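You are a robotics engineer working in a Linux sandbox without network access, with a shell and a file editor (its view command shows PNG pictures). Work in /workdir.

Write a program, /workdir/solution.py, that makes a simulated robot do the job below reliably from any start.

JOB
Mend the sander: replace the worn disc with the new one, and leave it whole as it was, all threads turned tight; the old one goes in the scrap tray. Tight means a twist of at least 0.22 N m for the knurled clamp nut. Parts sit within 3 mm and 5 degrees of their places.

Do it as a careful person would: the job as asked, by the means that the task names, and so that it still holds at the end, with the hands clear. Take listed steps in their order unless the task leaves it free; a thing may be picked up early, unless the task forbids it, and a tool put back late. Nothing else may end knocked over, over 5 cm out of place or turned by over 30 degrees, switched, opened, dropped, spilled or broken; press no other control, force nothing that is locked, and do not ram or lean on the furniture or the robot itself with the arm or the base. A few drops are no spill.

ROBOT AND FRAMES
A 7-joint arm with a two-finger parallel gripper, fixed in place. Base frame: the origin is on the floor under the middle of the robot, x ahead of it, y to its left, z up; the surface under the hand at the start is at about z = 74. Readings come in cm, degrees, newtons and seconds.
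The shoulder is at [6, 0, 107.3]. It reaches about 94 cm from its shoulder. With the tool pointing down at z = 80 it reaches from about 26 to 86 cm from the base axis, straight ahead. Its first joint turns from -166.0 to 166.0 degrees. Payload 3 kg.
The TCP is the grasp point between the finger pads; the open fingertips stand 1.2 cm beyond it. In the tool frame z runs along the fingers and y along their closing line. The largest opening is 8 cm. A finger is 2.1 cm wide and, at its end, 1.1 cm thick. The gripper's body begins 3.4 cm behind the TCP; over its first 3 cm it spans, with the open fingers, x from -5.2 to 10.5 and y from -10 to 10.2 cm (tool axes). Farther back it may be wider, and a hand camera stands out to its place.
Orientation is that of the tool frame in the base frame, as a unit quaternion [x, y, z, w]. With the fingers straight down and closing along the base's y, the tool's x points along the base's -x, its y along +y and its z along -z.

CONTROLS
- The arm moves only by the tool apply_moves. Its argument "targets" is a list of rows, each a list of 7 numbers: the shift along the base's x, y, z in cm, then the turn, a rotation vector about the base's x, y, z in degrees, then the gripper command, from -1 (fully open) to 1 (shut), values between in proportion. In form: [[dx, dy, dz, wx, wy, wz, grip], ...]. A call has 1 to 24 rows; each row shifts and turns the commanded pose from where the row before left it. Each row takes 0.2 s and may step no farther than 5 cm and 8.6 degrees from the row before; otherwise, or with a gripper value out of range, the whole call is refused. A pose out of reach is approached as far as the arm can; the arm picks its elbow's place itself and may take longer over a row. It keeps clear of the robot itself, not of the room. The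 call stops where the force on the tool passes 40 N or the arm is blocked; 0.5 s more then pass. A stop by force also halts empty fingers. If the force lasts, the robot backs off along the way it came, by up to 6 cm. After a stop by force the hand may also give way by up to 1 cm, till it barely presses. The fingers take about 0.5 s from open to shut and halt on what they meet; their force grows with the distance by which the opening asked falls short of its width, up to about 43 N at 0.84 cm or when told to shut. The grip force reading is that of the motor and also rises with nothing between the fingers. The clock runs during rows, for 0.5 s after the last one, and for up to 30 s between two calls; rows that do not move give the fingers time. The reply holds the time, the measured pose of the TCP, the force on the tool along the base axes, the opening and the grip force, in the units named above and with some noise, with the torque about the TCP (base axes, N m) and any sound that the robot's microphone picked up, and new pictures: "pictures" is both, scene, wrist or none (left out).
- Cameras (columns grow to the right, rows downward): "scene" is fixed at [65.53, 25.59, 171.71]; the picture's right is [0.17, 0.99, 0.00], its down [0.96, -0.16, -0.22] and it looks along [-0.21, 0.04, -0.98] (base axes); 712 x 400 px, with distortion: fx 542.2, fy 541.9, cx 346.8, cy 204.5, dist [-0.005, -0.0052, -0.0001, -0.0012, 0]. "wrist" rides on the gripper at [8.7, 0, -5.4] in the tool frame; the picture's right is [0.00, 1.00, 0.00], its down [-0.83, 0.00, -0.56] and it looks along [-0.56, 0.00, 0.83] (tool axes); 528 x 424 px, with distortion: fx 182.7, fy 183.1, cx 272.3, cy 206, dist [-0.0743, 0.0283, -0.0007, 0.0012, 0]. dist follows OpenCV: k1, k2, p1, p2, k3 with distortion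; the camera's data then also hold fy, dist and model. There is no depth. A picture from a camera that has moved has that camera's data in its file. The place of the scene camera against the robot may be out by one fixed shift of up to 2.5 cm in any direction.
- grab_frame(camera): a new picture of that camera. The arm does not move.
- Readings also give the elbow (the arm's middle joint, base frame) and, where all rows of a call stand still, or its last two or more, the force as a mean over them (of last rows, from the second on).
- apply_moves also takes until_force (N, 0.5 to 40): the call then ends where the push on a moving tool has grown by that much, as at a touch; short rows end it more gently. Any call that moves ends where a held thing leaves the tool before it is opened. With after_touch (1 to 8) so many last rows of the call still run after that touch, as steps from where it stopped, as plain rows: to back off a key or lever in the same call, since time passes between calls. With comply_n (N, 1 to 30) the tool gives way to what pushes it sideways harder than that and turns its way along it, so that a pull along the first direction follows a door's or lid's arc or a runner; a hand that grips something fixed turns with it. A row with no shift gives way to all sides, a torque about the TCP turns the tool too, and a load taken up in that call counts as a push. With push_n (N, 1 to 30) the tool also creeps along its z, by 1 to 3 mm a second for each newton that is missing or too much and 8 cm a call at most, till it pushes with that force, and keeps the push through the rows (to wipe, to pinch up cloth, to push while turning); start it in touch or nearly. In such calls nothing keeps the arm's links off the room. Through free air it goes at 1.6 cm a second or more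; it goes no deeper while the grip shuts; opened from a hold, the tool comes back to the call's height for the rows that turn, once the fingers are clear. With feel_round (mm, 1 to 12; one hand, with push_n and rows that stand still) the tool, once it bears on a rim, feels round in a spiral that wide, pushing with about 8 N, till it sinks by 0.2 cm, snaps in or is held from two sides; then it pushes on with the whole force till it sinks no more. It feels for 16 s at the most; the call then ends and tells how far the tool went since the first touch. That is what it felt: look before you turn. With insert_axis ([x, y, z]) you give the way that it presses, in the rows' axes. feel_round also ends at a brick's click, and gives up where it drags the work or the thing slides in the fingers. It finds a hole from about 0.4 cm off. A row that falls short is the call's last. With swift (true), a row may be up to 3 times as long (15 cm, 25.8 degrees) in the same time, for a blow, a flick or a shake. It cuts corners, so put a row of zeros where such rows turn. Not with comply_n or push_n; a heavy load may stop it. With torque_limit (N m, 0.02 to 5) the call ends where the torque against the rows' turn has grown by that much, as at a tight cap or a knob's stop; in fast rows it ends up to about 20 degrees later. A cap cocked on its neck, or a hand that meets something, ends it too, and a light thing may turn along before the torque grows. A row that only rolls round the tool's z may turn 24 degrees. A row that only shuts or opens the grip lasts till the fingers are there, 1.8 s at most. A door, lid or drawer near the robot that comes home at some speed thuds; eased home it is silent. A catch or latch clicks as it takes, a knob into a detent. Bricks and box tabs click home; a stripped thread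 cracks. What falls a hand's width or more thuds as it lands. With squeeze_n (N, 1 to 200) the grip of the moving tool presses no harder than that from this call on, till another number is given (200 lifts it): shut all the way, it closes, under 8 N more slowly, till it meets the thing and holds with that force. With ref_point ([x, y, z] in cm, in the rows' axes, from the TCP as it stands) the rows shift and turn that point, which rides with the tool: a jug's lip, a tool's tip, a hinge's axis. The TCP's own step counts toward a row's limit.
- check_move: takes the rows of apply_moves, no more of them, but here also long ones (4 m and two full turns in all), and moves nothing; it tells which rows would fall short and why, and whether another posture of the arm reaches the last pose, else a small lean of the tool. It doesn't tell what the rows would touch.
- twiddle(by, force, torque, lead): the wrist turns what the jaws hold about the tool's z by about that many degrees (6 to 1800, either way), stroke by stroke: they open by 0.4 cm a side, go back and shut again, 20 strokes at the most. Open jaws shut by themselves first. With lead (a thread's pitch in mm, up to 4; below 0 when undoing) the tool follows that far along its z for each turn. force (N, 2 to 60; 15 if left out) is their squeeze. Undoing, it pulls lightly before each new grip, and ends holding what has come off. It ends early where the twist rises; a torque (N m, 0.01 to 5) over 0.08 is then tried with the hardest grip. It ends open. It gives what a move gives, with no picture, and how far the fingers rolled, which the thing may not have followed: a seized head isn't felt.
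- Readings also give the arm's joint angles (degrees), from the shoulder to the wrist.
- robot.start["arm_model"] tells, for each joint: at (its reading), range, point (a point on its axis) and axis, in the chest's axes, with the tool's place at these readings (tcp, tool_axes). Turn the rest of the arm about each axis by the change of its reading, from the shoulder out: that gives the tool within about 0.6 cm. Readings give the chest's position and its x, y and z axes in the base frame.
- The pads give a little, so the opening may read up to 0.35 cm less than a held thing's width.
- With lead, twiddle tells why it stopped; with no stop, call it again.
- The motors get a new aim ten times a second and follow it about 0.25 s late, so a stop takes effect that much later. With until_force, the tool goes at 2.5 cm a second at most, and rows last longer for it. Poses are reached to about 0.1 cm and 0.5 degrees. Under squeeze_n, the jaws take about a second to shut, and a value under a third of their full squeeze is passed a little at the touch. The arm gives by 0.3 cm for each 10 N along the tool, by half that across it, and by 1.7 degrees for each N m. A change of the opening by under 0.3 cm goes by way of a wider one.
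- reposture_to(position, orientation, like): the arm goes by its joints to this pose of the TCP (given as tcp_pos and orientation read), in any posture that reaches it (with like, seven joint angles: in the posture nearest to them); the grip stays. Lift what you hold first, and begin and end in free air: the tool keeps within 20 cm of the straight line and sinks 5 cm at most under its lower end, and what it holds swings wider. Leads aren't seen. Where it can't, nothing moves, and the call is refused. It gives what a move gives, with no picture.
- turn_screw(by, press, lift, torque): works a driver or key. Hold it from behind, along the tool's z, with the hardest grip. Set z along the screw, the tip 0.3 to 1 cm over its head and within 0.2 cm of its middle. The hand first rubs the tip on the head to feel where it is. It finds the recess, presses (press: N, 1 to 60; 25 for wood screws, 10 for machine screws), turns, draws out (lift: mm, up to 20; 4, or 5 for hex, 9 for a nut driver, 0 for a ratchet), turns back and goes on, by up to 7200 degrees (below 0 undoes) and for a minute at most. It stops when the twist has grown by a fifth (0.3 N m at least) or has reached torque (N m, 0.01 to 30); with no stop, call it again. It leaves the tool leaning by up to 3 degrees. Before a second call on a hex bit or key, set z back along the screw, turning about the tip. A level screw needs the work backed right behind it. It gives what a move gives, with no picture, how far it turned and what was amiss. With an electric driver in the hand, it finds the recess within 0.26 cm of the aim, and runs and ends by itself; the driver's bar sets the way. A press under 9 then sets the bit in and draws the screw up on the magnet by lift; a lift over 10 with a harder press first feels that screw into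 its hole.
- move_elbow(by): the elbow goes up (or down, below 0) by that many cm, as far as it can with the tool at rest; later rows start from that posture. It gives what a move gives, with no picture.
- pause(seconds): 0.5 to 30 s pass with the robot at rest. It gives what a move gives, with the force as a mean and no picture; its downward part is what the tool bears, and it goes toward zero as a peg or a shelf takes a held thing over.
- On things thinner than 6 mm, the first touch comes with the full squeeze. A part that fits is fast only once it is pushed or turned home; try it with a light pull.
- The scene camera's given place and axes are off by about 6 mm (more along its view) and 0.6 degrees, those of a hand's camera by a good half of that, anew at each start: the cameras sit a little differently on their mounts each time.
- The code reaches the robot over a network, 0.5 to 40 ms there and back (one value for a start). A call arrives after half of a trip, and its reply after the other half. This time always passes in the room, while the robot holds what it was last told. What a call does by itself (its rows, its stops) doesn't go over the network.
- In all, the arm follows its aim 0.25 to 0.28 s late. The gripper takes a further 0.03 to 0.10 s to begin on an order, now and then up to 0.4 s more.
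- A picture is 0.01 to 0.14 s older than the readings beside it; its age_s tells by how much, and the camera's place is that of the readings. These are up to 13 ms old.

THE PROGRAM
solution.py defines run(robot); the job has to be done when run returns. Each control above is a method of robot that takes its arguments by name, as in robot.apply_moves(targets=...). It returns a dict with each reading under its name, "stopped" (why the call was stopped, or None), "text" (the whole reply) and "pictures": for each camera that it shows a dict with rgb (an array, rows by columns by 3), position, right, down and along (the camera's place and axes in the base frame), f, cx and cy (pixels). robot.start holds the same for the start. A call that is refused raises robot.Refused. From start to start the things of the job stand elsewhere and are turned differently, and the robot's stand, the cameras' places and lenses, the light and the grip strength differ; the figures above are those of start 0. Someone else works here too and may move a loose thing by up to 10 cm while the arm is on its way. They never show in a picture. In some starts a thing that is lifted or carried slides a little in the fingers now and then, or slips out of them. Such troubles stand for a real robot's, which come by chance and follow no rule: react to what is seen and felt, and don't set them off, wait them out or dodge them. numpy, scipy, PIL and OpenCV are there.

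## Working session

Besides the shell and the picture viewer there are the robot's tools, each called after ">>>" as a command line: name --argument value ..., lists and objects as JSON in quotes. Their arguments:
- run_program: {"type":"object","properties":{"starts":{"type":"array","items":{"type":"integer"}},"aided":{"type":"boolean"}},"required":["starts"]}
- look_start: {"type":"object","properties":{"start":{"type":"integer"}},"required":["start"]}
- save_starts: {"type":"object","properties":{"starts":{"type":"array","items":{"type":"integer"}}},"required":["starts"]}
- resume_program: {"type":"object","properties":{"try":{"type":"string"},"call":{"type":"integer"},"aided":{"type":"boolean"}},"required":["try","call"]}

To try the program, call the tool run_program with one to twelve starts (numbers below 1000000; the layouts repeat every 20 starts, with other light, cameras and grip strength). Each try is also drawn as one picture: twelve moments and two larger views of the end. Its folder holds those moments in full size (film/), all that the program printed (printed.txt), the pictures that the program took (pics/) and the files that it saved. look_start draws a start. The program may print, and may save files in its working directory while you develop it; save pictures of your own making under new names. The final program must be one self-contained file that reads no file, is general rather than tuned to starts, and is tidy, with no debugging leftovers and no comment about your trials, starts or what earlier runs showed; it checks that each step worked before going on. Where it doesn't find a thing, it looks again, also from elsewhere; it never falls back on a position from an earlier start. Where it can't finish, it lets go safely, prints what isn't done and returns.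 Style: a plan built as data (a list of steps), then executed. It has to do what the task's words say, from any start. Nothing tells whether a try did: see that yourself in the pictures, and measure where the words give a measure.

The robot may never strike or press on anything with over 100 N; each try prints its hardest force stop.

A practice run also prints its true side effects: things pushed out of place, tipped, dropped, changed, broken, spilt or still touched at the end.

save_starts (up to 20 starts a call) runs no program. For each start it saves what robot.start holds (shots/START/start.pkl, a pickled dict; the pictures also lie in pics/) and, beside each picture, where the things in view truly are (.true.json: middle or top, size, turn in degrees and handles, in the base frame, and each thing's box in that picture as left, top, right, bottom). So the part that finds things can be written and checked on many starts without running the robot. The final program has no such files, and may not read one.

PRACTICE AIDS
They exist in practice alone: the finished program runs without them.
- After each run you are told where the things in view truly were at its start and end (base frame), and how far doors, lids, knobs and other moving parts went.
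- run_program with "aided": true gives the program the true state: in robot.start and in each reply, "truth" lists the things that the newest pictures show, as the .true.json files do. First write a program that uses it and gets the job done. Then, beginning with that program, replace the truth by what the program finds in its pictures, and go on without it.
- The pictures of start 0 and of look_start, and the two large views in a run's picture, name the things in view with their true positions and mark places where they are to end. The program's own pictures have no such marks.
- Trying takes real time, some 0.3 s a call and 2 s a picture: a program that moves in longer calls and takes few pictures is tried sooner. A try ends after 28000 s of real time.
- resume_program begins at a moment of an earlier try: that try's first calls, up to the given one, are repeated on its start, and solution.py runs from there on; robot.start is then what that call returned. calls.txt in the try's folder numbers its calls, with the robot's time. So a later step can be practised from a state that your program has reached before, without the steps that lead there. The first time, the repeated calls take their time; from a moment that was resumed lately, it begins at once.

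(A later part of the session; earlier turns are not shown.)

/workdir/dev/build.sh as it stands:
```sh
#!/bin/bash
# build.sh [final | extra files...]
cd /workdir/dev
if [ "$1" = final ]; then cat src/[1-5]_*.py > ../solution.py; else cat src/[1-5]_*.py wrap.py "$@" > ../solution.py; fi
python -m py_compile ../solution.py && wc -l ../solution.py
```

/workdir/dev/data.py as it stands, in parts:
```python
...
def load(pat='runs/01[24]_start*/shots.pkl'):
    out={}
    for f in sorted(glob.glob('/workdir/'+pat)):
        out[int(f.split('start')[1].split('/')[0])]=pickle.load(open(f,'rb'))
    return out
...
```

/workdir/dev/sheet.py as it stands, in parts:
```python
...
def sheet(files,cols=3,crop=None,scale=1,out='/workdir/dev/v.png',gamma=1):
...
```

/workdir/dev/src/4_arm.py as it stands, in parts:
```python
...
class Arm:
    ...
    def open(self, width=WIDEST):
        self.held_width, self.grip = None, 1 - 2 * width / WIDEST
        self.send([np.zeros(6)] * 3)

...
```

```bash
cd /workdir; grep -l "UNDO\|TIGHTEN" runs/*/printed.txt runs/*/log.txt 2>/dev/null; for f in $(grep -l "UNDO\|TIGHTEN" runs/*/printed.txt); do echo "== $f"; grep "UNDO\|TIGHTEN" $f | cut -c1-1100; done; ls runs/*/tight.npy
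```

```text
runs/050_start84/printed.txt
runs/050_start85/printed.txt
runs/050_start86/printed.txt
runs/050_start87/printed.txt
runs/050_start88/printed.txt
runs/050_start89/printed.txt
runs/051_start84/printed.txt
runs/051_start85/printed.txt
runs/051_start86/printed.txt
runs/051_start87/printed.txt
runs/051_start88/printed.txt
runs/051_start89/printed.txt
runs/052_start76/printed.txt
runs/052_start78/printed.txt
runs/052_start84/printed.txt
runs/052_start85/printed.txt
runs/052_start86/printed.txt
runs/052_start87/printed.txt
runs/052_start88/printed.txt
runs/052_start89/printed.txt
runs/035_start48/log.txt
runs/035_start49/log.txt
runs/035_start54/log.txt
runs/035_start56/log.txt
runs/035_start57/log.txt
== runs/050_start84/printed.txt
UNDO -0.20/-0.09@-172.0 -0.30/-0.09@-172.0 -0.18/-0.07@-172.0 -0.09/-0.07@-172.0 -0.08/0.03@-172.0 -0.03/-0.01@-172.0 -0.07/-0.11@-172.0 -0.12/0.01@-172.0 -0.15/0.05@-172.0 -0.12/0.15@-172.0 0.12/0.02@-172.0 -0.12/0.11@-172.0 -0.06/0.14@-172.0 -0.01/0.07@-172.0 0.01/0.21@-172.0 -0.08/0.09@-172.0 -0.20/-0.04@-171.0 -0.36/-0.15@-171.0 -0.39/-0.14@-171.0 -0.35/-0.22@-171.0 -0.33/-0.23@-170.0 -0.46/-0.23@-170.0 -0.42/-0.17@-169.0 -0.35/-0.20@-169.0 -0.43/-0.20@-168.0 -0.47/-0.19@-167.0 -0.27/-0.19@-167.0 -0.43/-0.15@-166.0 -0.20/-0.14@-166.0 -0.33/-0.18@-165.0 -0.26/-0.13@-165.0 -0.35/-0.23@-165.0 -0.32/-0.13@-164.0 -0.40/-0.22@-163.0 -0.15/-0.13@-162.0 -0.30/-0.05@-162.0
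== runs/050_start85/printed.txt
UNDO -0.31/-0.08@70.0 -0.51/-0.25@71.0 -0.43/-0.16@72.0 -0.38/-0.19@73.0 -0.32/-0.20@73.0 -0.46/-0.19@74.0 -0.27/-0.15@76.0 -0.37/-0.14@77.0 -0.20/-0.10@78.0 -0.21/-0.20@79.0 -0.26/-0.08@80.0 -0.13/-0.06@81.0 -0.23/-0.09@82.0 0.02/-0.07@83.0 -0.21/-0.07@84.0 -0.13/-0.03@85.0 -0.15/-0.06@86.0 -0.05/-0.04@87.0 -0.08/-0.07@88.0 -0.11/0.01@89.0 -0.04/-0.01@91.0 0.01/-0.01@92.0 -0.06/-0.05@93.0 -0.05/-0.06@94.0 -0.06/-0.02@95.0 0.01/-0.02@96.0 0.00/0.02@97.0 -0.04/0.01@98.0 0.06/0.02@99.0 -0.01/-0.00@100.0 -0.05/0.02@101.0 0.01/-0.01@102.0 0.01/-0.00@103.0 0.01/-0.02@104.0 0.06/-0.02@105.0 0.01/0.02@106.0
== runs/050_start86/printed.txt
UNDO -0.22/-0.19@149.0 -0.13/-0.20@149.0 -0.28/-0.21@150.0 -0.38/-0.12@150.0 -0.27/-0.25@151.0 -0.23/-0.18@151.0 -0.34/-0.14@152.0 -0.25/-0.07@152.0 -0.24/-0.06@152.0 -0.34/-0.19@152.0 -0.30/-0.16@153.0 -0.16/-0.04@153.0 -0.22/-0.01@153.0 -0.14/-0.05@153.0 -0.33/0.03@154.0 -0.09/-0.08@154.0 -0.14/0.04@154.0 -0.15/0.05@154.0 -0.10/0.06@154.0 -0.01/0.03@154.0 -0.05/0.16@154.0 0.08/0.08@154.0 0.02/0.14@154.0 0.15/0.16@154.0 -0.00/0.25@154.0 0.09/0.12@154.0 -0.05/0.05@154.0 -0.24/-0.05@154.0 -0.21/-0.10@154.0 -0.40/0.00@155.0 -0.23/-0.16@156.0 -0.14/-0.18@157.0 -0.13/-0.18@158.0 -0.07/-0.13@159.0 -0.07/-0.11@160.0 -0.19/-0.14@161.0
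== runs/050_start87/printed.txt
UNDO -0.10/-0.03@76.0 -0.23/-0.17@76.0 -0.41/-0.19@77.0 -0.36/-0.21@77.0 -0.42/-0.22@78.0 -0.24/-0.30@79.0 -0.26/-0.17@80.0 -0.42/-0.21@81.0 -0.21/-0.20@82.0 -0.24/-0.11@84.0 -0.18/-0.15@85.0 -0.24/-0.10@86.0 -0.24/-0.08@87.0 -0.14/-0.09@88.0 -0.01/-0.04@89.0 -0.07/-0.07@90.0 -0.06/-0.06@91.0 -0.00/-0.06@92.0 -0.03/-0.05@93.0 -0.03/-0.00@94.0 -0.06/-0.01@95.0 0.02/0.01@96.0 -0.10/-0.05@97.0 -0.00/0.05@98.0 0.03/0.04@99.0 0.03/-0.00@100.0 -0.01/-0.02@102.0 0.01/-0.01@103.0 -0.08/0.00@104.0 0.05/-0.01@105.0 -0.03/0.00@106.0 -0.06/-0.01@107.0 -0.06/0.01@108.0 0.04/0.00@109.0 -0.03/-0.00@110.0 -0.04/-0.01@111.0
== runs/050_start88/printed.txt
UNDO 0.08/0.14@127.0 -0.20/-0.02@127.0 -0.09/-0.02@127.0 -0.21/-0.11@127.0 -0.27/-0.16@128.0 -0.30/-0.20@129.0 -0.29/-0.17@130.0 -0.18/-0.20@130.0 -0.30/-0.17@132.0 -0.32/0.00@132.0 -0.24/-0.08@134.0 -0.30/-0.03@135.0 -0.15/-0.07@136.0 -0.07/-0.14@137.0 -0.09/-0.09@138.0 -0.12/-0.07@139.0 -0.10/-0.05@140.0 -0.13/0.01@141.0 -0.17/-0.11@142.0 -0.11/-0.11@143.0 -0.13/-0.07@144.0 -0.03/-0.07@145.0 -0.05/-0.04@146.0 -0.04/-0.06@147.0 0.00/-0.03@148.0 -0.05/0.01@149.0 -0.03/-0.02@150.0 -0.06/-0.04@151.0 0.01/-0.02@152.0 0.03/-0.01@153.0 -0.02/-0.02@154.0 -0.07/-0.00@155.0 0.00/-0.03@156.0 -0.05/-0.01@157.0 -0.06/0.00@158.0 -0.06/-0.02@159.0
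== runs/050_start89/printed.txt
UNDO -0.35/-0.33@73.0 -0.45/-0.33@74.0 -0.43/-0.25@75.0 -0.34/-0.28@76.0 -0.54/-0.21@77.0 -0.43/-0.20@78.0 -0.24/-0.19@80.0 -0.17/-0.09@81.0 -0.08/-0.12@82.0 -0.32/-0.15@83.0 -0.12/-0.17@84.0 -0.21/-0.05@85.0 -0.18/-0.11@86.0 -0.09/-0.07@87.0 -0.17/-0.07@89.0 -0.07/-0.02@90.0 -0.18/-0.03@91.0 -0.09/-0.07@92.0 -0.07/-0.03@93.0 -0.07/-0.03@94.0 -0.08/-0.03@95.0 -0.07/-0.02@96.0 -0.01/0.00@97.0 -0.01/-0.04@98.0 -0.03/-0.03@99.0 0.01/0.01@100.0 -0.04/0.00@101.0 -0.01/-0.01@102.0 0.01/0.01@103.0 0.01/0.01@104.0 -0.01/-0.00@105.0 0.01/-0.01@106.0 0.01/-0.01@107.0 -0.01/-0.00@108.0 0.02/-0.02@109.0 -0.03/-0.00@111.0
== runs/051_start84/printed.txt
UNDO 0.01/-0.04@-44.0 -0.07/0.00@-43.0 0.01/-0.02@-42.0 -0.04/-0.05@-41.0 0.03/-0.03@-40.0 -0.05/-0.01@-39.0 -0.06/-0.04@-37.0 -0.02/-0.04@-36.0 -0.06/-0.02@-35.0 -0.06/-0.01@-34.0 -0.04/-0.02@-33.0 -0.03/-0.02@-32.0 0.03/0.00@-30.0 -0.04/-0.04@-29.0 0.01/-0.04@-28.0 -0.03/-0.04@-27.0 0.00/-0.01@-26.0 -0.05/-0.00@-25.0 0.02/-0.02@-23.0 0.00/-0.01@-22.0 -0.05/0.02@-21.0 -0.06/-0.03@-20.0 0.03/0.02@-19.0 -0.02/-0.02@-18.0 -0.02/-0.03@-16.0 -0.05/-0.04@-15.0 -0.05/0.01@-14.0 -0.06/-0.01@-13.0 -0.01/-0.03@-12.0 -0.06/-0.02@-11.0 -0.06/-0.03@-10.0 -0.06/-0.06@-9.0 0.01/-0.02@-8.0 -0.06/-0.04@-7.0 0.00/-0.05@-6.0 -0.03/0.01@-5.0
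== runs/051_start85/printed.txt
UNDO -0.05/0.01@-46.0 -0.09/0.04@-46.0 -0.02/-0.03@-45.0 0.01/-0.02@-44.0 -0.01/0.01@-43.0 0.04/-0.03@-43.0 0.02/0.00@-42.0 -0.02/-0.01@-41.0 0.06/-0.02@-40.0 -0.02/-0.03@-39.0 0.03/-0.01@-38.0 -0.01/0.01@-37.0 -0.03/0.00@-36.0 -0.05/0.00@-35.0 -0.04/-0.03@-34.0 -0.03/-0.01@-33.0 -0.02/0.02@-32.0 0.01/-0.00@-31.0 -0.04/-0.03@-30.0 -0.07/-0.01@-29.0 0.04/-0.02@-28.0 0.01/-0.02@-27.0 0.02/-0.03@-26.0 -0.06/-0.01@-25.0 -0.04/-0.03@-25.0 -0.05/-0.01@-24.0 -0.00/-0.01@-22.0 -0.03/-0.03@-21.0 -0.02/-0.05@-20.0 -0.07/-0.02@-19.0 -0.00/-0.02@-18.0 0.02/-0.02@-17.0 -0.03/-0.02@-16.0 -0.02/-0.03@-15.0 -0.05/-0.03@-15.0 0.04/0.01@-13.0
== runs/051_start86/printed.txt
UNDO -0.04/0.01@-44.0 -0.00/0.01@-43.0 -0.04/0.02@-43.0 -0.02/0.01@-42.0 0.04/0.03@-41.0 -0.01/0.02@-40.0 0.01/0.00@-39.0 -0.02/0.01@-38.0 -0.01/0.03@-37.0 0.01/0.01@-36.0 0.04/0.02@-35.0 0.04/0.01@-34.0 0.02/0.03@-33.0 -0.04/0.03@-32.0 -0.01/0.02@-31.0 0.02/0.02@-31.0 -0.00/-0.02@-30.0 -0.00/-0.00@-29.0 -0.00/0.02@-28.0 -0.01/0.01@-27.0 -0.00/0.02@-26.0 -0.01/0.01@-25.0 0.02/-0.01@-25.0 -0.01/-0.03@-24.0 0.03/0.02@-23.0 -0.04/0.02@-22.0 0.01/0.03@-21.0 -0.00/0.02@-20.0 -0.01/0.00@-19.0 -0.04/0.02@-18.0 0.01/0.04@-18.0 -0.04/0.01@-18.0 0.01/0.02@-18.0 0.03/0.03@-18.0 0.01/0.01@-17.0 -0.00/0.00@-16.0
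== runs/051_start87/printed.txt
UNDO -0.02/0.00@-44.0 -0.03/-0.03@-43.0 0.02/0.02@-42.0 0.03/0.01@-41.0 -0.02/-0.01@-40.0 -0.05/-0.01@-39.0 0.01/0.02@-38.0 0.02/0.01@-37.0 0.00/-0.00@-36.0 0.00/-0.03@-35.0 0.02/-0.03@-34.0 -0.01/0.01@-33.0 -0.01/0.02@-32.0 0.02/0.02@-31.0 -0.03/0.00@-30.0 0.01/0.01@-29.0 0.03/0.00@-28.0 -0.01/0.02@-27.0 0.02/0.01@-26.0 0.00/-0.00@-25.0 -0.04/0.01@-24.0 -0.02/0.02@-23.0 0.00/-0.00@-22.0 0.00/0.02@-21.0 0.03/0.01@-20.0 0.01/-0.03@-19.0 -0.03/0.02@-18.0 -0.04/0.03@-17.0 -0.01/0.02@-16.0 -0.05/0.00@-15.0 0.01/0.01@-14.0 0.03/0.01@-13.0 -0.01/0.01@-12.0 -0.01/-0.01@-11.0 -0.05/-0.01@-10.0 -0.05/0.03@-9.0
== runs/051_start88/printed.txt
UNDO -0.01/-0.01@-44.0 -0.06/-0.02@-43.0 0.02/0.01@-42.0 -0.06/-0.00@-41.0 -0.01/-0.00@-40.0 -0.01/0.02@-39.0 0.01/0.02@-39.0 -0.07/-0.01@-38.0 0.05/0.01@-37.0 -0.01/-0.00@-36.0 -0.01/-0.02@-35.0 -0.01/0.02@-34.0 -0.01/0.02@-33.0 -0.01/0.03@-32.0 -0.03/-0.01@-31.0 0.04/-0.01@-30.0 -0.01/0.01@-29.0 -0.01/-0.02@-28.0 -0.01/-0.00@-27.0 -0.03/0.02@-26.0 -0.04/-0.01@-25.0 -0.01/-0.01@-24.0 0.01/0.01@-24.0 -0.03/0.02@-23.0 0.04/-0.02@-22.0 -0.03/-0.02@-21.0 -0.01/0.01@-20.0 0.01/-0.03@-19.0 0.01/-0.00@-18.0 0.01/-0.00@-17.0 0.02/0.01@-16.0 0.01/0.01@-15.0 -0.01/-0.01@-14.0 -0.01/-0.03@-13.0 -0.04/0.00@-12.0 -0.01/-0.01@-11.0
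== runs/051_start89/printed.txt
UNDO 0.03/-0.01@-44.0 -0.01/-0.01@-43.0 -0.04/0.01@-42.0 0.01/-0.03@-41.0 -0.00/-0.03@-40.0 -0.04/-0.01@-39.0 -0.04/-0.01@-38.0 -0.04/-0.03@-37.0 -0.03/-0.03@-36.0 -0.07/-0.01@-35.0 -0.04/-0.03@-34.0 -0.04/-0.00@-33.0 -0.01/-0.01@-32.0 0.06/0.01@-31.0 0.04/-0.02@-30.0 0.01/-0.01@-29.0 -0.04/-0.01@-28.0 -0.07/-0.02@-27.0 -0.07/-0.03@-26.0 0.06/-0.03@-25.0 -0.00/-0.02@-24.0 0.01/-0.02@-23.0 -0.00/-0.01@-22.0 0.01/-0.03@-21.0 0.01/-0.03@-20.0 -0.01/-0.00@-19.0 -0.06/0.02@-18.0 -0.03/-0.00@-17.0 0.04/-0.02@-16.0 -0.00/-0.01@-15.0 -0.04/-0.02@-14.0 0.03/-0.02@-13.0 -0.04/0.01@-12.0 -0.03/-0.04@-11.0 -0.06/0.01@-10.0 0.01/-0.01@-9.0
== runs/052_start76/printed.txt
f 34.4 TIGHTEN 0.05/-0.05@1 0.10/-0.04@3 0.13/-0.03@5 0.07/0.08@6 0.05/0.05@7 -0.02/-0.00@9 0.14/0.02@10 0.22/0.08@11 0.15/0.07@12 0.15/0.02@12 0.18/-0.05@12 0.10/0.01@13 0.14/-0.12@12 0.03/-0.02@12 -0.02/-0.19@12 0.00/-0.03@12 0.04/-0.07@12 0.25/-0.03@12 0.18/0.09@13 0.18/0.12@14 0.15/0.14@15 0.39/0.14@17 0.29/0.16@18 0.28/0.24@19 0.38/0.26@20 0.43/0.27@21 0.28/0.20@21 0.30/0.26@22 0.41/0.21@22 0.41/0.20@22 0.20/0.15@22 0.31/0.15@23 0.30/0.15@23 0.28/0.13@23 0.18/0.09@23 0.18/0.07@23 0.27/-0.00@23 0.14/-0.04@23 0.00/-0.10@23 0.06/-0.07@23 0.10/-0.04@23 -0.08/-0.14@23 -0.02/-0.18@22 0.00/-0.07@22 0.26/0.08@22 0.40/0.23@23 0.53/0.26@23 0.44/0.19@23 0.53/0.28@24 0.46/0.23@24 0.37/0.17@24 0.40/0.20@25 0.30/0.18@25 0.29/0.18@25 0.25/0.06@25 0.20/0.13@25 0.14/0.09@25 0.16/0.08@25 0.27/-0.02@25 0.14/0.04@25
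== runs/052_start78/printed.txt
f 30.8 TIGHTEN 0.02/-0.03@2 0.06/-0.05@3 0.13/0.02@5 0.03/0.04@6 0.04/0.11@8 0.16/0.04@9 0.22/0.05@11 0.06/0.13@12 0.12/0.05@13 0.16/0.04@15 0.17/0.13@16 0.30/0.18@17 0.30/0.11@17 0.24/0.10@17 0.22/0.07@17 0.13/0.11@17 0.28/0.00@17 0.12/0.03@18 0.11/-0.06@18 -0.06/-0.09@18 0.15/0.04@18 0.10/-0.11@17 0.06/-0.12@17 0.05/-0.11@17 0.11/0.01@17 0.24/0.11@17 0.39/0.14@18 0.43/0.18@19 0.42/0.20@20 0.47/0.22@21 0.39/0.25@21 0.39/0.22@22 0.38/0.21@22 0.42/0.18@22 0.29/0.15@22 0.29/0.15@23 0.32/0.13@23 0.27/0.08@23 0.25/0.07@23 0.14/0.02@23 0.20/0.04@23 0.15/-0.01@23 0.21/-0.03@23 0.14/-0.07@23 0.04/-0.08@23 0.01/-0.18@23 -0.00/-0.12@23 -0.03/-0.11@22 0.19/0.06@22 0.28/0.16@23 0.37/0.30@23 0.48/0.23@24 0.44/0.32@24 0.47/0.22@24 0.41/0.23@24 0.38/0.25@25 0.35/0.10@25 0.29/0.15@25 0.28/0.09@25 0.32/0.12@25
== runs/052_start84/printed.txt
f 29.9 TIGHTEN 0.07/0.01@1 -0.01/0.04@3 0.04/0.04@4 0.03/0.03@6 0.11/0.06@7 0.13/0.05@9 0.04/0.04@10 0.21/0.08@11 0.26/0.05@12 0.27/0.11@14 0.21/0.15@15 0.35/0.19@16 0.32/0.23@18 0.45/0.21@19 0.35/0.23@20 0.41/0.23@21 0.43/0.25@21 0.52/0.16@22 0.48/0.19@22 0.34/0.18@22 0.35/0.16@23 0.37/0.10@23 0.21/0.09@23 0.22/0.06@23 0.28/0.07@23 0.11/0.07@23 0.21/0.12@23 0.11/-0.05@23 0.13/-0.03@23 0.17/0.01@23 0.10/-0.12@23 0.10/-0.09@23 -0.03/-0.15@23 -0.08/-0.16@23 0.05/-0.07@23 0.33/0.08@23 0.47/0.21@23 0.48/0.26@23 0.40/0.26@24 0.38/0.26@24 0.38/0.19@24 0.34/0.23@25 0.33/0.15@25 0.33/0.18@25 0.23/0.10@25 0.25/0.10@25 0.24/0.05@25 0.21/0.02@25 0.14/-0.01@25 0.08/-0.01@25 0.13/-0.05@25 0.20/-0.06@25 0.15/-0.06@25 0.06/-0.15@25 -0.03/-0.20@25 -0.03/-0.03@25 0.18/0.10@25 0.45/0.19@25 0.44/0.20@25 0.50/0.31@25
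== runs/052_start85/printed.txt
f 37.2 TIGHTEN 0.11/-0.01@2 0.01/0.06@4 -0.05/0.07@5 0.14/0.08@6 0.20/0.05@8 0.15/0.07@9 0.19/0.14@11 0.28/0.15@13 0.27/0.07@14 0.20/0.14@15 0.40/0.23@16 0.38/0.10@17 0.20/0.18@17 0.21/0.10@17 0.21/0.13@17 0.22/0.06@18 0.13/0.07@18 0.15/0.05@18 0.13/-0.01@18 0.17/-0.03@18 0.11/-0.06@18 0.05/-0.11@17 0.03/-0.13@17 0.03/-0.14@17 0.23/0.05@17 0.21/0.12@18 0.36/0.14@18 0.36/0.23@20 0.52/0.28@21 0.55/0.34@21 0.38/0.28@22 0.57/0.29@22 0.45/0.22@23 0.44/0.20@23 0.27/0.13@23 0.33/0.19@23 0.33/0.17@23 0.20/0.13@23 0.32/0.07@23 0.22/0.10@23 0.12/0.01@23 0.15/0.02@23 0.10/-0.05@23 0.14/-0.02@23 0.09/-0.16@23 -0.02/-0.13@23 -0.17/-0.12@23 0.16/-0.01@23 0.30/0.02@23 0.44/0.24@23 0.48/0.30@23 0.50/0.32@24 0.40/0.30@24 0.35/0.20@24 0.39/0.24@25 0.24/0.16@25 0.37/0.09@25 0.39/0.20@25 0.30/0.14@25 0.22/0.13@25
== runs/052_start86/printed.txt
f 37.8 TIGHTEN 0.06/-0.00@2 -0.03/0.04@3 0.02/0.04@5 0.13/0.02@6 0.15/0.04@7 0.22/0.03@9 0.23/0.06@10 0.17/0.04@11 0.27/0.10@13 0.12/0.10@14 0.19/0.06@14 0.17/0.08@14 0.07/0.03@14 0.18/0.03@14 0.05/-0.02@14 0.05/-0.07@14 0.02/-0.12@14 -0.03/-0.10@14 0.03/-0.06@14 0.27/0.10@14 0.35/0.12@15 0.35/0.09@16 0.38/0.13@17 0.30/0.21@18 0.47/0.23@19 0.49/0.25@20 0.37/0.32@21 0.46/0.23@22 0.42/0.33@22 0.44/0.27@22 0.44/0.21@23 0.27/0.15@23 0.28/0.13@23 0.34/0.12@23 0.27/0.09@23 0.33/0.13@23 0.20/0.04@23 0.17/0.04@23 0.16/-0.02@23 0.12/-0.04@23 0.08/-0.07@23 -0.01/-0.13@23 -0.01/-0.18@23 -0.16/-0.19@22 0.07/-0.08@22 0.28/0.11@22 0.37/0.24@23 0.43/0.29@23 0.44/0.36@23 0.52/0.25@24 0.37/0.25@24 0.45/0.21@24 0.42/0.13@24 0.38/0.20@25 0.34/0.11@25 0.29/0.11@25 0.32/0.12@25 0.29/0.04@25 0.18/-0.02@25 0.17/0.02@25
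== runs/052_start87/printed.txt
f 40.2 TIGHTEN 0.02/0.07@3 0.11/0.10@5 0.14/0.08@7 0.18/0.09@9 0.19/0.09@10 0.13/0.15@12 0.10/0.23@14 0.36/0.23@15 0.38/0.12@16 0.42/0.24@18 0.28/0.25@19 0.34/0.25@20 0.43/0.30@21 0.48/0.31@22 0.49/0.31@23 0.50/0.25@23 0.41/0.27@23 0.39/0.17@23 0.36/0.11@24 0.32/0.21@24 0.23/0.07@24 0.30/0.09@24 0.21/0.07@24 0.28/0.12@24 0.11/0.04@24 -0.04/-0.05@24 0.13/-0.05@24 0.02/-0.08@24 -0.06/-0.20@24 -0.16/-0.24@23 -0.06/-0.18@23 0.19/0.03@23 0.32/0.20@23 0.37/0.27@23 0.44/0.33@24 0.44/0.27@24 0.44/0.27@25 0.31/0.24@25 0.45/0.24@25 0.44/0.21@25 0.31/0.19@25 0.24/0.12@25 0.15/0.07@26 0.21/0.09@26 0.20/0.05@26 0.07/-0.04@26 0.09/-0.03@26 0.04/-0.07@25 0.02/-0.13@25 -0.02/-0.14@25 -0.08/-0.23@25 -0.09/-0.21@25 0.12/-0.02@25 0.31/0.10@25 0.53/0.27@25 0.59/0.29@26 0.46/0.31@26 0.59/0.38@26 0.32/0.12@26 0.36/0.18@27
== runs/052_start88/printed.txt
f 32.2 TIGHTEN 0.03/-0.00@2 0.09/0.04@3 0.04/0.03@5 0.13/0.07@6 0.10/0.05@8 0.13/0.07@9 0.20/0.10@10 0.10/0.11@12 0.16/0.11@13 0.20/0.05@13 0.18/0.09@13 0.15/0.05@13 0.19/0.05@13 0.14/0.04@13 0.10/-0.00@13 -0.03/-0.06@13 -0.09/-0.09@13 0.07/0.10@13 0.18/0.20@14 0.22/0.18@15 0.29/0.12@16 0.46/0.19@17 0.33/0.21@19 0.32/0.18@20 0.40/0.25@20 0.43/0.26@21 0.34/0.24@21 0.46/0.21@22 0.39/0.19@22 0.36/0.16@22 0.30/0.16@22 0.31/0.11@22 0.30/0.16@23 0.28/0.14@23 0.17/0.06@23 0.22/0.07@23 0.13/-0.02@23 0.11/-0.01@23 0.18/-0.04@23 0.14/-0.02@23 0.09/-0.10@23 0.00/-0.13@22 -0.08/-0.10@22 0.11/0.00@22 0.30/0.19@22 0.37/0.20@23 0.39/0.28@23 0.31/0.24@23 0.41/0.25@24 0.34/0.21@24 0.40/0.20@24 0.26/0.14@24 0.19/0.11@24 0.20/0.10@24 0.25/0.15@25 0.27/0.09@25 0.08/-0.01@25 0.16/-0.01@25 0.15/-0.06@25 0.03/-0.07@25
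== runs/052_start89/printed.txt
f 40.2 TIGHTEN 0.12/0.04@2 0.12/0.08@4 0.13/0.08@6 0.14/0.10@7 0.12/0.10@9 0.12/0.11@10 0.20/0.14@12 0.33/0.22@14 0.19/0.20@15 0.38/0.24@17 0.26/0.22@19 0.44/0.36@20 0.53/0.41@21 0.57/0.34@22 0.44/0.31@23 0.49/0.30@23 0.48/0.26@24 0.41/0.23@24 0.42/0.26@24 0.45/0.25@24 0.24/0.20@24 0.32/0.17@24 0.20/0.14@25 0.27/0.11@25 0.29/0.07@25 0.16/0.06@25 0.08/0.03@25 0.14/-0.05@25 0.14/-0.10@24 0.02/-0.15@24 -0.02/-0.17@24 0.19/-0.02@24 0.16/0.08@24 0.38/0.24@24 0.52/0.36@25 0.55/0.38@25 0.54/0.34@26 0.46/0.32@26 0.40/0.28@26 0.44/0.26@26 0.39/0.22@27 0.29/0.19@27 0.31/0.17@27 0.25/0.12@27 0.29/0.11@27 0.20/0.07@27 0.21/-0.03@27 0.08/-0.01@27 0.16/-0.04@27 0.05/-0.08@27 0.08/-0.16@27 -0.13/-0.18@26 -0.14/-0.16@26 0.17/0.01@26 0.32/0.11@26 0.38/0.35@26 0.45/0.36@27 0.45/0.36@27 0.44/0.24@27 0.36/0.24@27
runs/052_start76/tight.npy
runs/052_start78/tight.npy
runs/052_start84/tight.npy
runs/052_start85/tight.npy
runs/052_start86/tight.npy
runs/052_start87/tight.npy
runs/052_start88/tight.npy
runs/052_start89/tight.npy
```

```bash
cd /workdir; dev/build.sh final; rm -rf __pycache__; md5sum solution.py dev/final_064.py
```

```text
1414 ../solution.py
3fc43af66229d7db085eeba2f05e78b2  solution.py
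3fc43af66229d7db085eeba2f05e78b2  dev/final_064.py
```

>>> run_program --starts '[146,147,148,149,150,151,152,153,154,155,156,157]'

```text
start 146: the program ran to its end; ended at 626 s after 371 calls; force stops 0; side effects: none; picture: runs/068_start146/film.png
truly, at the start (base frame, cm): new disc middle [47.7, 48.0, 75.4], turned -28.0 degrees; knurled clamp nut middle [55.9, 36.1, 87.1], turned -45.0 degrees; worn disc middle [55.9, 36.1, 84.8], turned -45.0 degrees; scrap tray top [69.3, 21.2, 74.4], turned -45.0 degrees; scrap tray middle [69.3, 21.2, 77.0], turned -45.0 degrees
truly, at the end (base frame, cm): new disc middle [55.9, 36.1, 84.8], turned -28.0 degrees; knurled clamp nut middle [55.9, 36.1, 87.1], turned 152.0 degrees; worn disc middle [69.7, 21.2, 75.8], turned -82.0 degrees; scrap tray top [69.3, 21.2, 74.4], turned -45.0 degrees; scrap tray middle [69.3, 21.2, 77.0], turned -45.0 degrees
Done: the new disc is on, the nut is tight and the worn disc is in the scrap tray.

start 147: the program ran to its end; ended at 731 s after 460 calls; force stops 0; side effects: none; picture: runs/068_start147/film.png
truly, at the start (base frame, cm): new disc middle [41.6, 59.4, 75.4], turned -2.0 degrees; knurled clamp nut middle [48.8, 43.1, 87.1], turned -45.0 degrees; worn disc middle [48.8, 43.1, 84.8], turned -45.0 degrees; scrap tray top [62.2, 28.3, 74.4], turned -45.0 degrees; scrap tray middle [62.2, 28.3, 77.0], turned -45.0 degrees
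truly, at the end (base frame, cm): new disc middle [48.8, 43.1, 84.8], turned -3.0 degrees; knurled clamp nut middle [48.8, 43.1, 87.1], turned 156.0 degrees; worn disc middle [62.4, 28.1, 75.8], turned -91.0 degrees; scrap tray top [62.2, 28.3, 74.4], turned -45.0 degrees; scrap tray middle [62.2, 28.3, 77.0], turned -45.0 degrees
While trying to fit the new disc: the new disc is not where it was.
Done: the new disc is on, the nut is tight and the worn disc is in the scrap tray.

start 148: the program ran to its end; ended at 668 s after 406 calls; force stops 0; side effects: none; picture: runs/068_start148/film.png
truly, at the start (base frame, cm): new disc middle [34.3, 37.5, 75.4], turned 35.0 degrees; knurled clamp nut middle [48.8, 29.0, 87.1], turned -45.0 degrees; worn disc middle [48.8, 29.0, 84.8], turned -45.0 degrees; scrap tray top [62.2, 14.1, 74.4], turned -45.0 degrees
truly, at the end (base frame, cm): new disc middle [48.8, 28.9, 84.8], turned 34.0 degrees; knurled clamp nut middle [48.8, 29.0, 87.1], turned 160.0 degrees; worn disc middle [62.3, 13.7, 75.8], turned -80.0 degrees; scrap tray top [62.2, 14.1, 74.4], turned -45.0 degrees; scrap tray middle [62.2, 14.1, 77.0], turned -45.0 degrees
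Done: the new disc is on, the nut is tight and the worn disc is in the scrap tray.

start 149: the program ran to its end; ended at 637 s after 334 calls; force stops 0; side effects: none; picture: runs/068_start149/film.png
truly, at the start (base frame, cm): new disc middle [38.8, 53.9, 75.4], turned 169.0 degrees; knurled clamp nut middle [45.2, 39.6, 87.1], turned -45.0 degrees; worn disc middle [45.2, 39.6, 84.8], turned -45.0 degrees; scrap tray top [58.7, 24.8, 74.4], turned -45.0 degrees
truly, at the end (base frame, cm): new disc middle [45.2, 39.6, 84.8], turned 169.0 degrees; knurled clamp nut middle [45.2, 39.6, 87.1], turned -170.0 degrees; worn disc middle [58.7, 24.5, 75.8], turned -92.0 degrees; scrap tray top [58.7, 24.8, 74.4], turned -45.0 degrees; scrap tray middle [58.7, 24.8, 77.0], turned -45.0 degrees
While trying to screw the clamp nut on: the clamp nut is not where it was.
Done: the new disc is on, the nut is tight and the worn disc is in the scrap tray.

start 150: the program ran to its end; ended at 581 s after 301 calls; force stops 0; side effects: none; picture: runs/068_start150/film.png
truly, at the start (base frame, cm): new disc middle [35.7, 60.5, 75.4], turned 157.0 degrees; knurled clamp nut middle [45.3, 46.7, 87.1], turned -45.0 degrees; worn disc middle [45.3, 46.7, 84.8], turned -45.0 degrees; scrap tray top [58.7, 31.8, 74.4], turned -45.0 degrees; scrap tray middle [58.7, 31.8, 77.0], turned -45.0 degrees
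truly, at the end (base frame, cm): new disc middle [45.3, 46.6, 84.8], turned 157.0 degrees; knurled clamp nut middle [45.3, 46.7, 87.1], turned 81.0 degrees; worn disc middle [58.9, 31.5, 75.8], turned -96.0 degrees; scrap tray top [58.7, 31.8, 74.4], turned -45.0 degrees; scrap tray middle [58.7, 31.8, 77.0], turned -45.0 degrees
Done: the new disc is on, the nut is tight and the worn disc is in the scrap tray.

start 151: the program ran to its end; ended at 690 s after 399 calls; force stops 0; side effects: none; picture: runs/068_start151/film.png
truly, at the start (base frame, cm): new disc middle [35.7, 51.8, 75.4], turned -40.0 degrees; knurled clamp nut middle [45.2, 32.5, 87.1], turned -45.0 degrees; worn disc middle [45.2, 32.5, 84.8], turned -45.0 degrees; scrap tray top [58.7, 17.7, 74.4], turned -45.0 degrees
truly, at the end (base frame, cm): new disc middle [45.3, 32.5, 84.8], turned -39.0 degrees; knurled clamp nut middle [45.2, 32.5, 87.1], turned 98.0 degrees; worn disc middle [58.6, 18.1, 75.8], turned -86.0 degrees; scrap tray top [58.7, 17.7, 74.4], turned -45.0 degrees; scrap tray middle [58.7, 17.7, 77.0], turned -45.0 degrees
While trying to take off the clamp nut and lay it on the bench: it slipped out of the fingers.
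Done: the new disc is on, the nut is tight and the worn disc is in the scrap tray.

start 152: the program ran to its end; ended at 604 s after 323 calls; force stops 0; side effects: none; picture: runs/068_start152/film.png
truly, at the start (base frame, cm): new disc middle [22.7, 42.0, 75.4], turned -105.0 degrees; knurled clamp nut middle [45.2, 32.5, 87.1], turned -45.0 degrees; worn disc middle [45.2, 32.5, 84.8], turned -45.0 degrees; scrap tray top [58.7, 17.7, 74.4], turned -45.0 degrees
truly, at the end (base frame, cm): new disc middle [45.3, 32.6, 84.8], turned -105.0 degrees; knurled clamp nut middle [45.2, 32.5, 87.1], turned 156.0 degrees; worn disc middle [58.7, 17.6, 75.8], turned -87.0 degrees; scrap tray top [58.7, 17.7, 74.4], turned -45.0 degrees; scrap tray middle [58.7, 17.7, 77.0], turned -45.0 degrees
Done: the new disc is on, the nut is tight and the worn disc is in the scrap tray.

start 153: the program ran to its end; ended at 1418 s after 702 calls; force stops 0; side effects: none; picture: runs/068_start153/film.png
truly, at the start (base frame, cm): new disc middle [34.8, 51.1, 75.4], turned -89.0 degrees; knurled clamp nut middle [48.8, 43.1, 87.1], turned -45.0 degrees; worn disc middle [48.8, 43.1, 84.8], turned -45.0 degrees; scrap tray top [62.2, 28.3, 74.4], turned -45.0 degrees
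truly, at the end (base frame, cm): new disc middle [34.8, 51.1, 75.4], turned -89.0 degrees; worn disc middle [48.8, 43.1, 84.8], turned -45.0 degrees; scrap tray top [62.2, 28.3, 74.4], turned -45.0 degrees; yellow plug middle [89.4, 3.2, 74.7], turned 44.0 degrees; scrap tray middle [62.2, 28.3, 77.0], turned -45.0 degrees; red plug middle [86.6, -3.9, 74.7], turned 44.0 degrees; blue plug middle [80.2, -7.4, 74.7], turned 44.0 degrees
While trying to take off the clamp nut and lay it on the bench: it slipped out of the fingers.
While trying to take off the clamp nut and lay it on the bench: it slipped out of the fingers.
While trying to take off the clamp nut and lay it on the bench: the clamp nut is not to be seen.
While trying to take off the clamp nut and lay it on the bench: the clamp nut is not to be seen.
While trying to take off the clamp nut and lay it on the bench: the clamp nut is not to be seen.
Not done: take off the clamp nut and lay it on the bench; put the worn disc into the scrap tray; fit the new disc; screw the clamp nut on; tighten the clamp nut; take the hand away and look the sander over.

start 154: the program ran to its end; ended at 730 s after 487 calls; force stops 0; side effects: none; picture: runs/068_start154/film.png
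truly, at the start (base frame, cm): new disc middle [32.2, 50.6, 75.4], turned 83.0 degrees; knurled clamp nut middle [45.3, 39.6, 87.1], turned -45.0 degrees; worn disc middle [45.3, 39.6, 84.8], turned -45.0 degrees; scrap tray top [58.7, 24.7, 74.4], turned -45.0 degrees
truly, at the end (base frame, cm): new disc middle [45.2, 39.6, 84.8], turned 83.0 degrees; knurled clamp nut middle [45.3, 39.6, 87.1], turned 156.0 degrees; worn disc middle [59.1, 24.6, 75.8], turned -91.0 degrees; scrap tray top [58.7, 24.7, 74.4], turned -45.0 degrees; scrap tray middle [58.7, 24.7, 77.0], turned -45.0 degrees
Done: the new disc is on, the nut is tight and the worn disc is in the scrap tray.

start 155: the program ran to its end; ended at 1045 s after 562 calls; force stops 0; side effects: none; picture: runs/068_start155/film.png
truly, at the start (base frame, cm): new disc middle [37.5, -4.9, 75.4], turned 76.0 degrees; knurled clamp nut middle [50.0, -9.0, 87.1], turned -90.0 degrees; worn disc middle [50.0, -9.0, 84.8], turned -90.0 degrees; scrap tray top [49.0, -29.0, 74.4], turned -90.0 degrees
truly, at the end (base frame, cm): new disc middle [50.0, -9.0, 84.8], turned 92.0 degrees; knurled clamp nut middle [50.0, -9.0, 87.1], turned 81.0 degrees; worn disc middle [49.2, -29.2, 75.8], turned -134.0 degrees; scrap tray top [49.0, -29.0, 74.4], turned -90.0 degrees; scrap tray middle [49.0, -29.0, 77.0], turned -90.0 degrees
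While trying to put the worn disc into the scrap tray: it slipped out of the fingers.
While trying to fit the new disc: the fingers did not close on it squarely.
While trying to screw the clamp nut on: it slipped out of the fingers.
While trying to screw the clamp nut on: it slipped out of the fingers.
Done: the new disc is on, the nut is tight and the worn disc is in the scrap tray.

start 156: the program ran to its end; ended at 668 s after 416 calls; force stops 0; side effects: none; picture: runs/068_start156/film.png
truly, at the start (base frame, cm): new disc middle [53.8, 51.0, 75.4], turned -175.0 degrees; knurled clamp nut middle [52.3, 32.5, 87.1], turned -45.0 degrees; worn disc middle [52.3, 32.5, 84.8], turned -45.0 degrees; scrap tray top [65.8, 17.7, 74.4], turned -45.0 degrees; scrap tray middle [65.8, 17.7, 77.0], turned -45.0 degrees
truly, at the end (base frame, cm): new disc middle [52.3, 32.5, 84.8], turned -175.0 degrees; knurled clamp nut middle [52.3, 32.5, 87.1], turned 172.0 degrees; worn disc middle [66.0, 17.6, 75.8], turned -80.0 degrees; scrap tray top [65.8, 17.7, 74.4], turned -45.0 degrees; scrap tray middle [65.8, 17.7, 77.0], turned -45.0 degrees
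Done: the new disc is on, the nut is tight and the worn disc is in the scrap tray.

start 157: the program ran to its end; ended at 571 s after 285 calls; force stops 0; side effects: none; picture: runs/068_start157/film.png
truly, at the start (base frame, cm): new disc middle [21.3, 37.5, 75.4], turned 99.0 degrees; knurled clamp nut middle [38.2, 32.5, 87.1], turned -45.0 degrees; worn disc middle [38.2, 32.5, 84.8], turned -45.0 degrees; scrap tray top [51.6, 17.7, 74.4], turned -45.0 degrees
truly, at the end (base frame, cm): new disc middle [38.2, 32.6, 84.8], turned 99.0 degrees; knurled clamp nut middle [38.2, 32.5, 87.1], turned 175.0 degrees; worn disc middle [51.6, 17.4, 75.8], turned -91.0 degrees; scrap tray top [51.6, 17.7, 74.4], turned -45.0 degrees; scrap tray middle [51.6, 17.7, 77.0], turned -45.0 degrees
Done: the new disc is on, the nut is tight and the worn disc is in the scrap tray.
```

View /workdir/runs/068_start153/film.png

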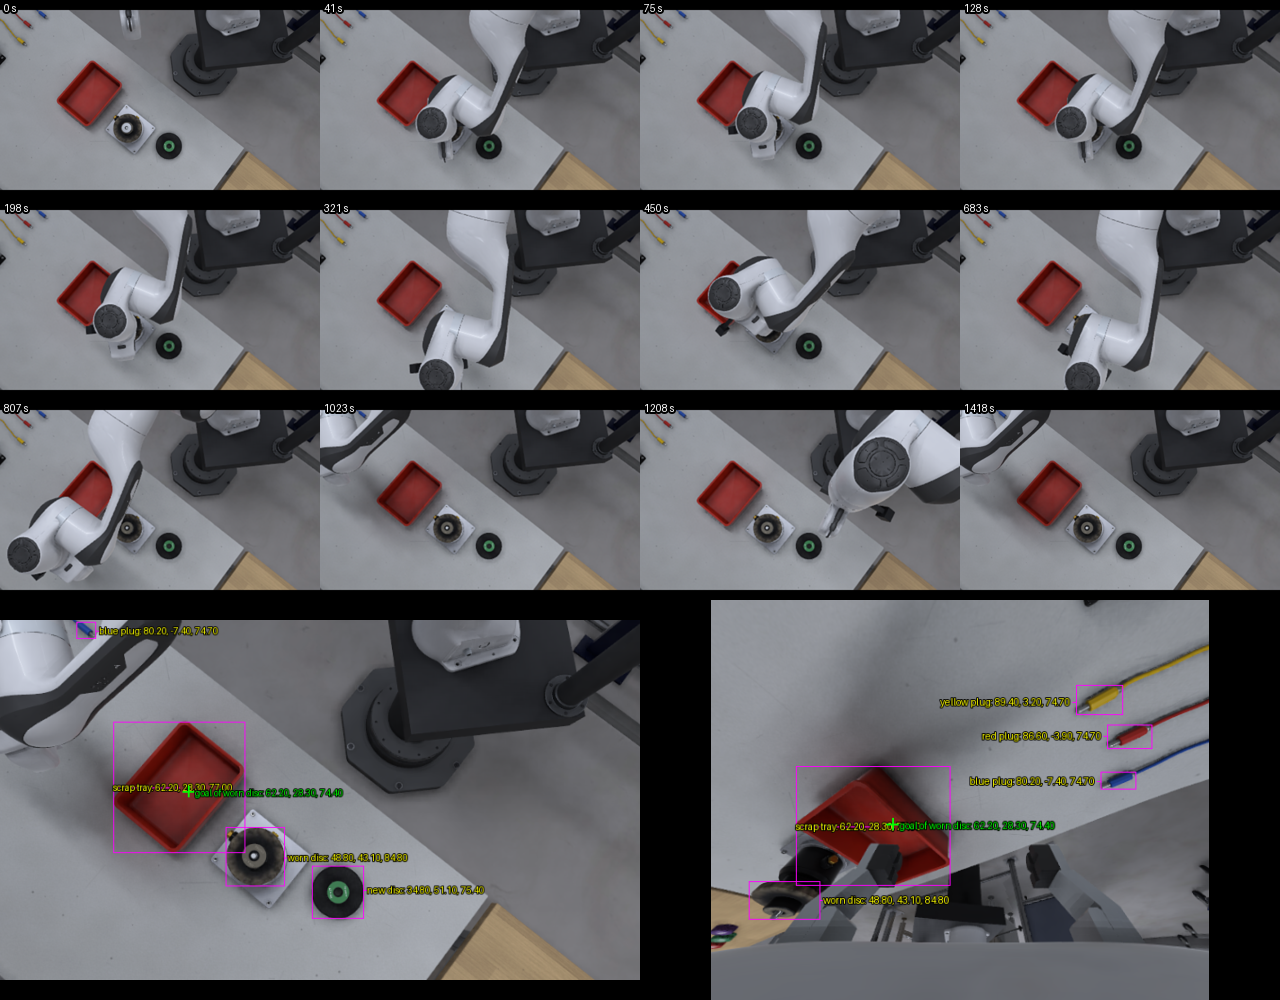

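```bash
cd /workdir; ls runs/068_start153/pics | wc -l; ls runs/068_start153/pics | head -80 | tr '\n' ' '; echo; awk 'NR>=85 && NR<=200{printf "%s:%s%s ", $1,$2,($4=="grab_frame"?"G":"")}' runs/068_start153/calls.txt; cat dev/sheet.py
```

```text
562
000_scene.json 000_scene.png 000_wrist.json 000_wrist.png 001_scene.json 001_scene.png 003_wrist.json 003_wrist.png 006_wrist.json 006_wrist.png 008_wrist.json 008_wrist.png 011_wrist.json 011_wrist.png 013_wrist.json 013_wrist.png 125_wrist.json 125_wrist.png 127_wrist.json 127_wrist.png 129_wrist.json 129_wrist.png 132_wrist.json 132_wrist.png 134_wrist.json 134_wrist.png 136_wrist.json 136_wrist.png 138_wrist.json 138_wrist.png 188_wrist.json 188_wrist.png 190_wrist.json 190_wrist.png 192_wrist.json 192_wrist.png 194_wrist.json 194_wrist.png 196_wrist.json 196_wrist.png 198_wrist.json 198_wrist.png 200_wrist.json 200_wrist.png 203_wrist.json 203_wrist.png 205_wrist.json 205_wrist.png 207_wrist.json 207_wrist.png 209_wrist.json 209_wrist.png 211_wrist.json 211_wrist.png 213_wrist.json 213_wrist.png 215_wrist.json 215_wrist.png 218_wrist.json 218_wrist.png 220_wrist.json 220_wrist.png 222_wrist.json 222_wrist.png 224_wrist.json 224_wrist.png 226_wrist.json 226_wrist.png 228_wrist.json 228_wrist.png 230_wrist.json 230_wrist.png 233_wrist.json 233_wrist.png 235_wrist.json 235_wrist.png 237_wrist.json 237_wrist.png 239_wrist.json 239_wrist.png 
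85:177.2 86:179.7 87:181.0 88:182.3 89:187.7 90:189.0 91:191.5 92:193.2 93:197.2 94:198.5 95:200.4 96:201.3 97:203.3 98:203.3G 99:205.3 100:205.3G 101:207.2 102:207.2G 103:209.2 104:209.2G 105:211.2 106:211.2G 107:213.2 108:213.2G 109:215.1 110:215.1G 111:227.8 112:228.9 113:232.1 114:233.0 115:234.5 116:236.0 117:237.6 118:238.9 119:242.6 120:243.9 121:245.2 122:250.6 123:251.9 124:255.6 125:256.8 126:258.1 127:263.4 128:265.5 129:270.0 130:271.5 131:272.8 132:278.1 133:279.5 134:283.2 135:284.4 136:286.1 137:291.4 138:292.8 139:296.5 140:297.7 141:299.0 142:304.4 143:305.7 144:308.2 145:309.9 146:312.8 147:313.7 148:315.7 149:317.1 150:319.4 151:320.5 152:322.6 153:322.7G 154:324.6 155:324.6G 156:326.6 157:326.6G 158:328.5 159:328.5G 160:330.5 161:330.5G 162:332.4 163:332.5G 164:334.4 165:334.4G 166:342.9 167:342.9G 168:344.9 169:344.9G 170:346.8 171:346.8G 172:348.8 173:348.8G 174:350.8 175:350.8G 176:352.7 177:352.7G 178:354.7 179:354.7G 180:363.2 181:363.2G 182:365.2 183:365.2G 184:367.1 185:367.2G 186:369.1 187:369.1G 188:371.1 189:371.1G 190:373.0 191:373.0G 192:375.0 193:375.0G 194:383.5 195:383.5G 196:385.5 197:385.5G 198:387.4 199:387.5G 200:389.4 import sys,glob,cv2,numpy as np
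# sheet.py run pattern cols [crop x y s scale] 
def sheet(files,cols=3,crop=None,scale=1,out='/workdir/dev/v.png',gamma=1):
    ims=[]
    for f in files:
        im=cv2.imread(f) if isinstance(f,str) else f
        if crop: x0,y0,x1,y1=crop; im=im[y0:y1,x0:x1]
        if gamma!=1: im=((im/255.)**gamma*255).astype(np.uint8)
        im=cv2.resize(im,None,fx=scale,fy=scale,interpolation=cv2.INTER_CUBIC if scale>=1 else cv2.INTER_AREA)
        if isinstance(f,str): cv2.putText(im,f.split('/')[-3][:14]+' '+f.split('/')[-1][:5],(3,14),0,0.45,(0,255,255),1)
        ims.append(im)
    while len(ims)%cols: ims.append(ims[0]*0)
    cv2.imwrite(out,np.vstack([np.hstack(ims[i:i+cols]) for i in range(0,len(ims),cols)]))
```

```bash
cd /workdir; python - <<'EOF'
import sys,json; sys.path.insert(0,'dev')
from sheet import sheet
P='/workdir/runs/068_start153/pics/%03d_wrist.png'
ids=[125,188,190,192,194,196,198,200,205]
sheet([P%i for i in ids],3,scale=1)
for i in ids: print(i,json.load(open((P%i).replace('png','json')))['position'])
EOF
```

```text
125 [53.04, 47.31, 98.48]
188 [52.29, 60.32, 98.43]
190 [59.96, 55.66, 98.4]
192 [53.69, 49.46, 98.47]
194 [49.31, 41.82, 98.44]
196 [42.88, 48.17, 98.45]
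198 [35.27, 52.44, 98.45]
200 [41.4, 58.84, 98.43]
205 [39.27, 43.1, 98.32]
```

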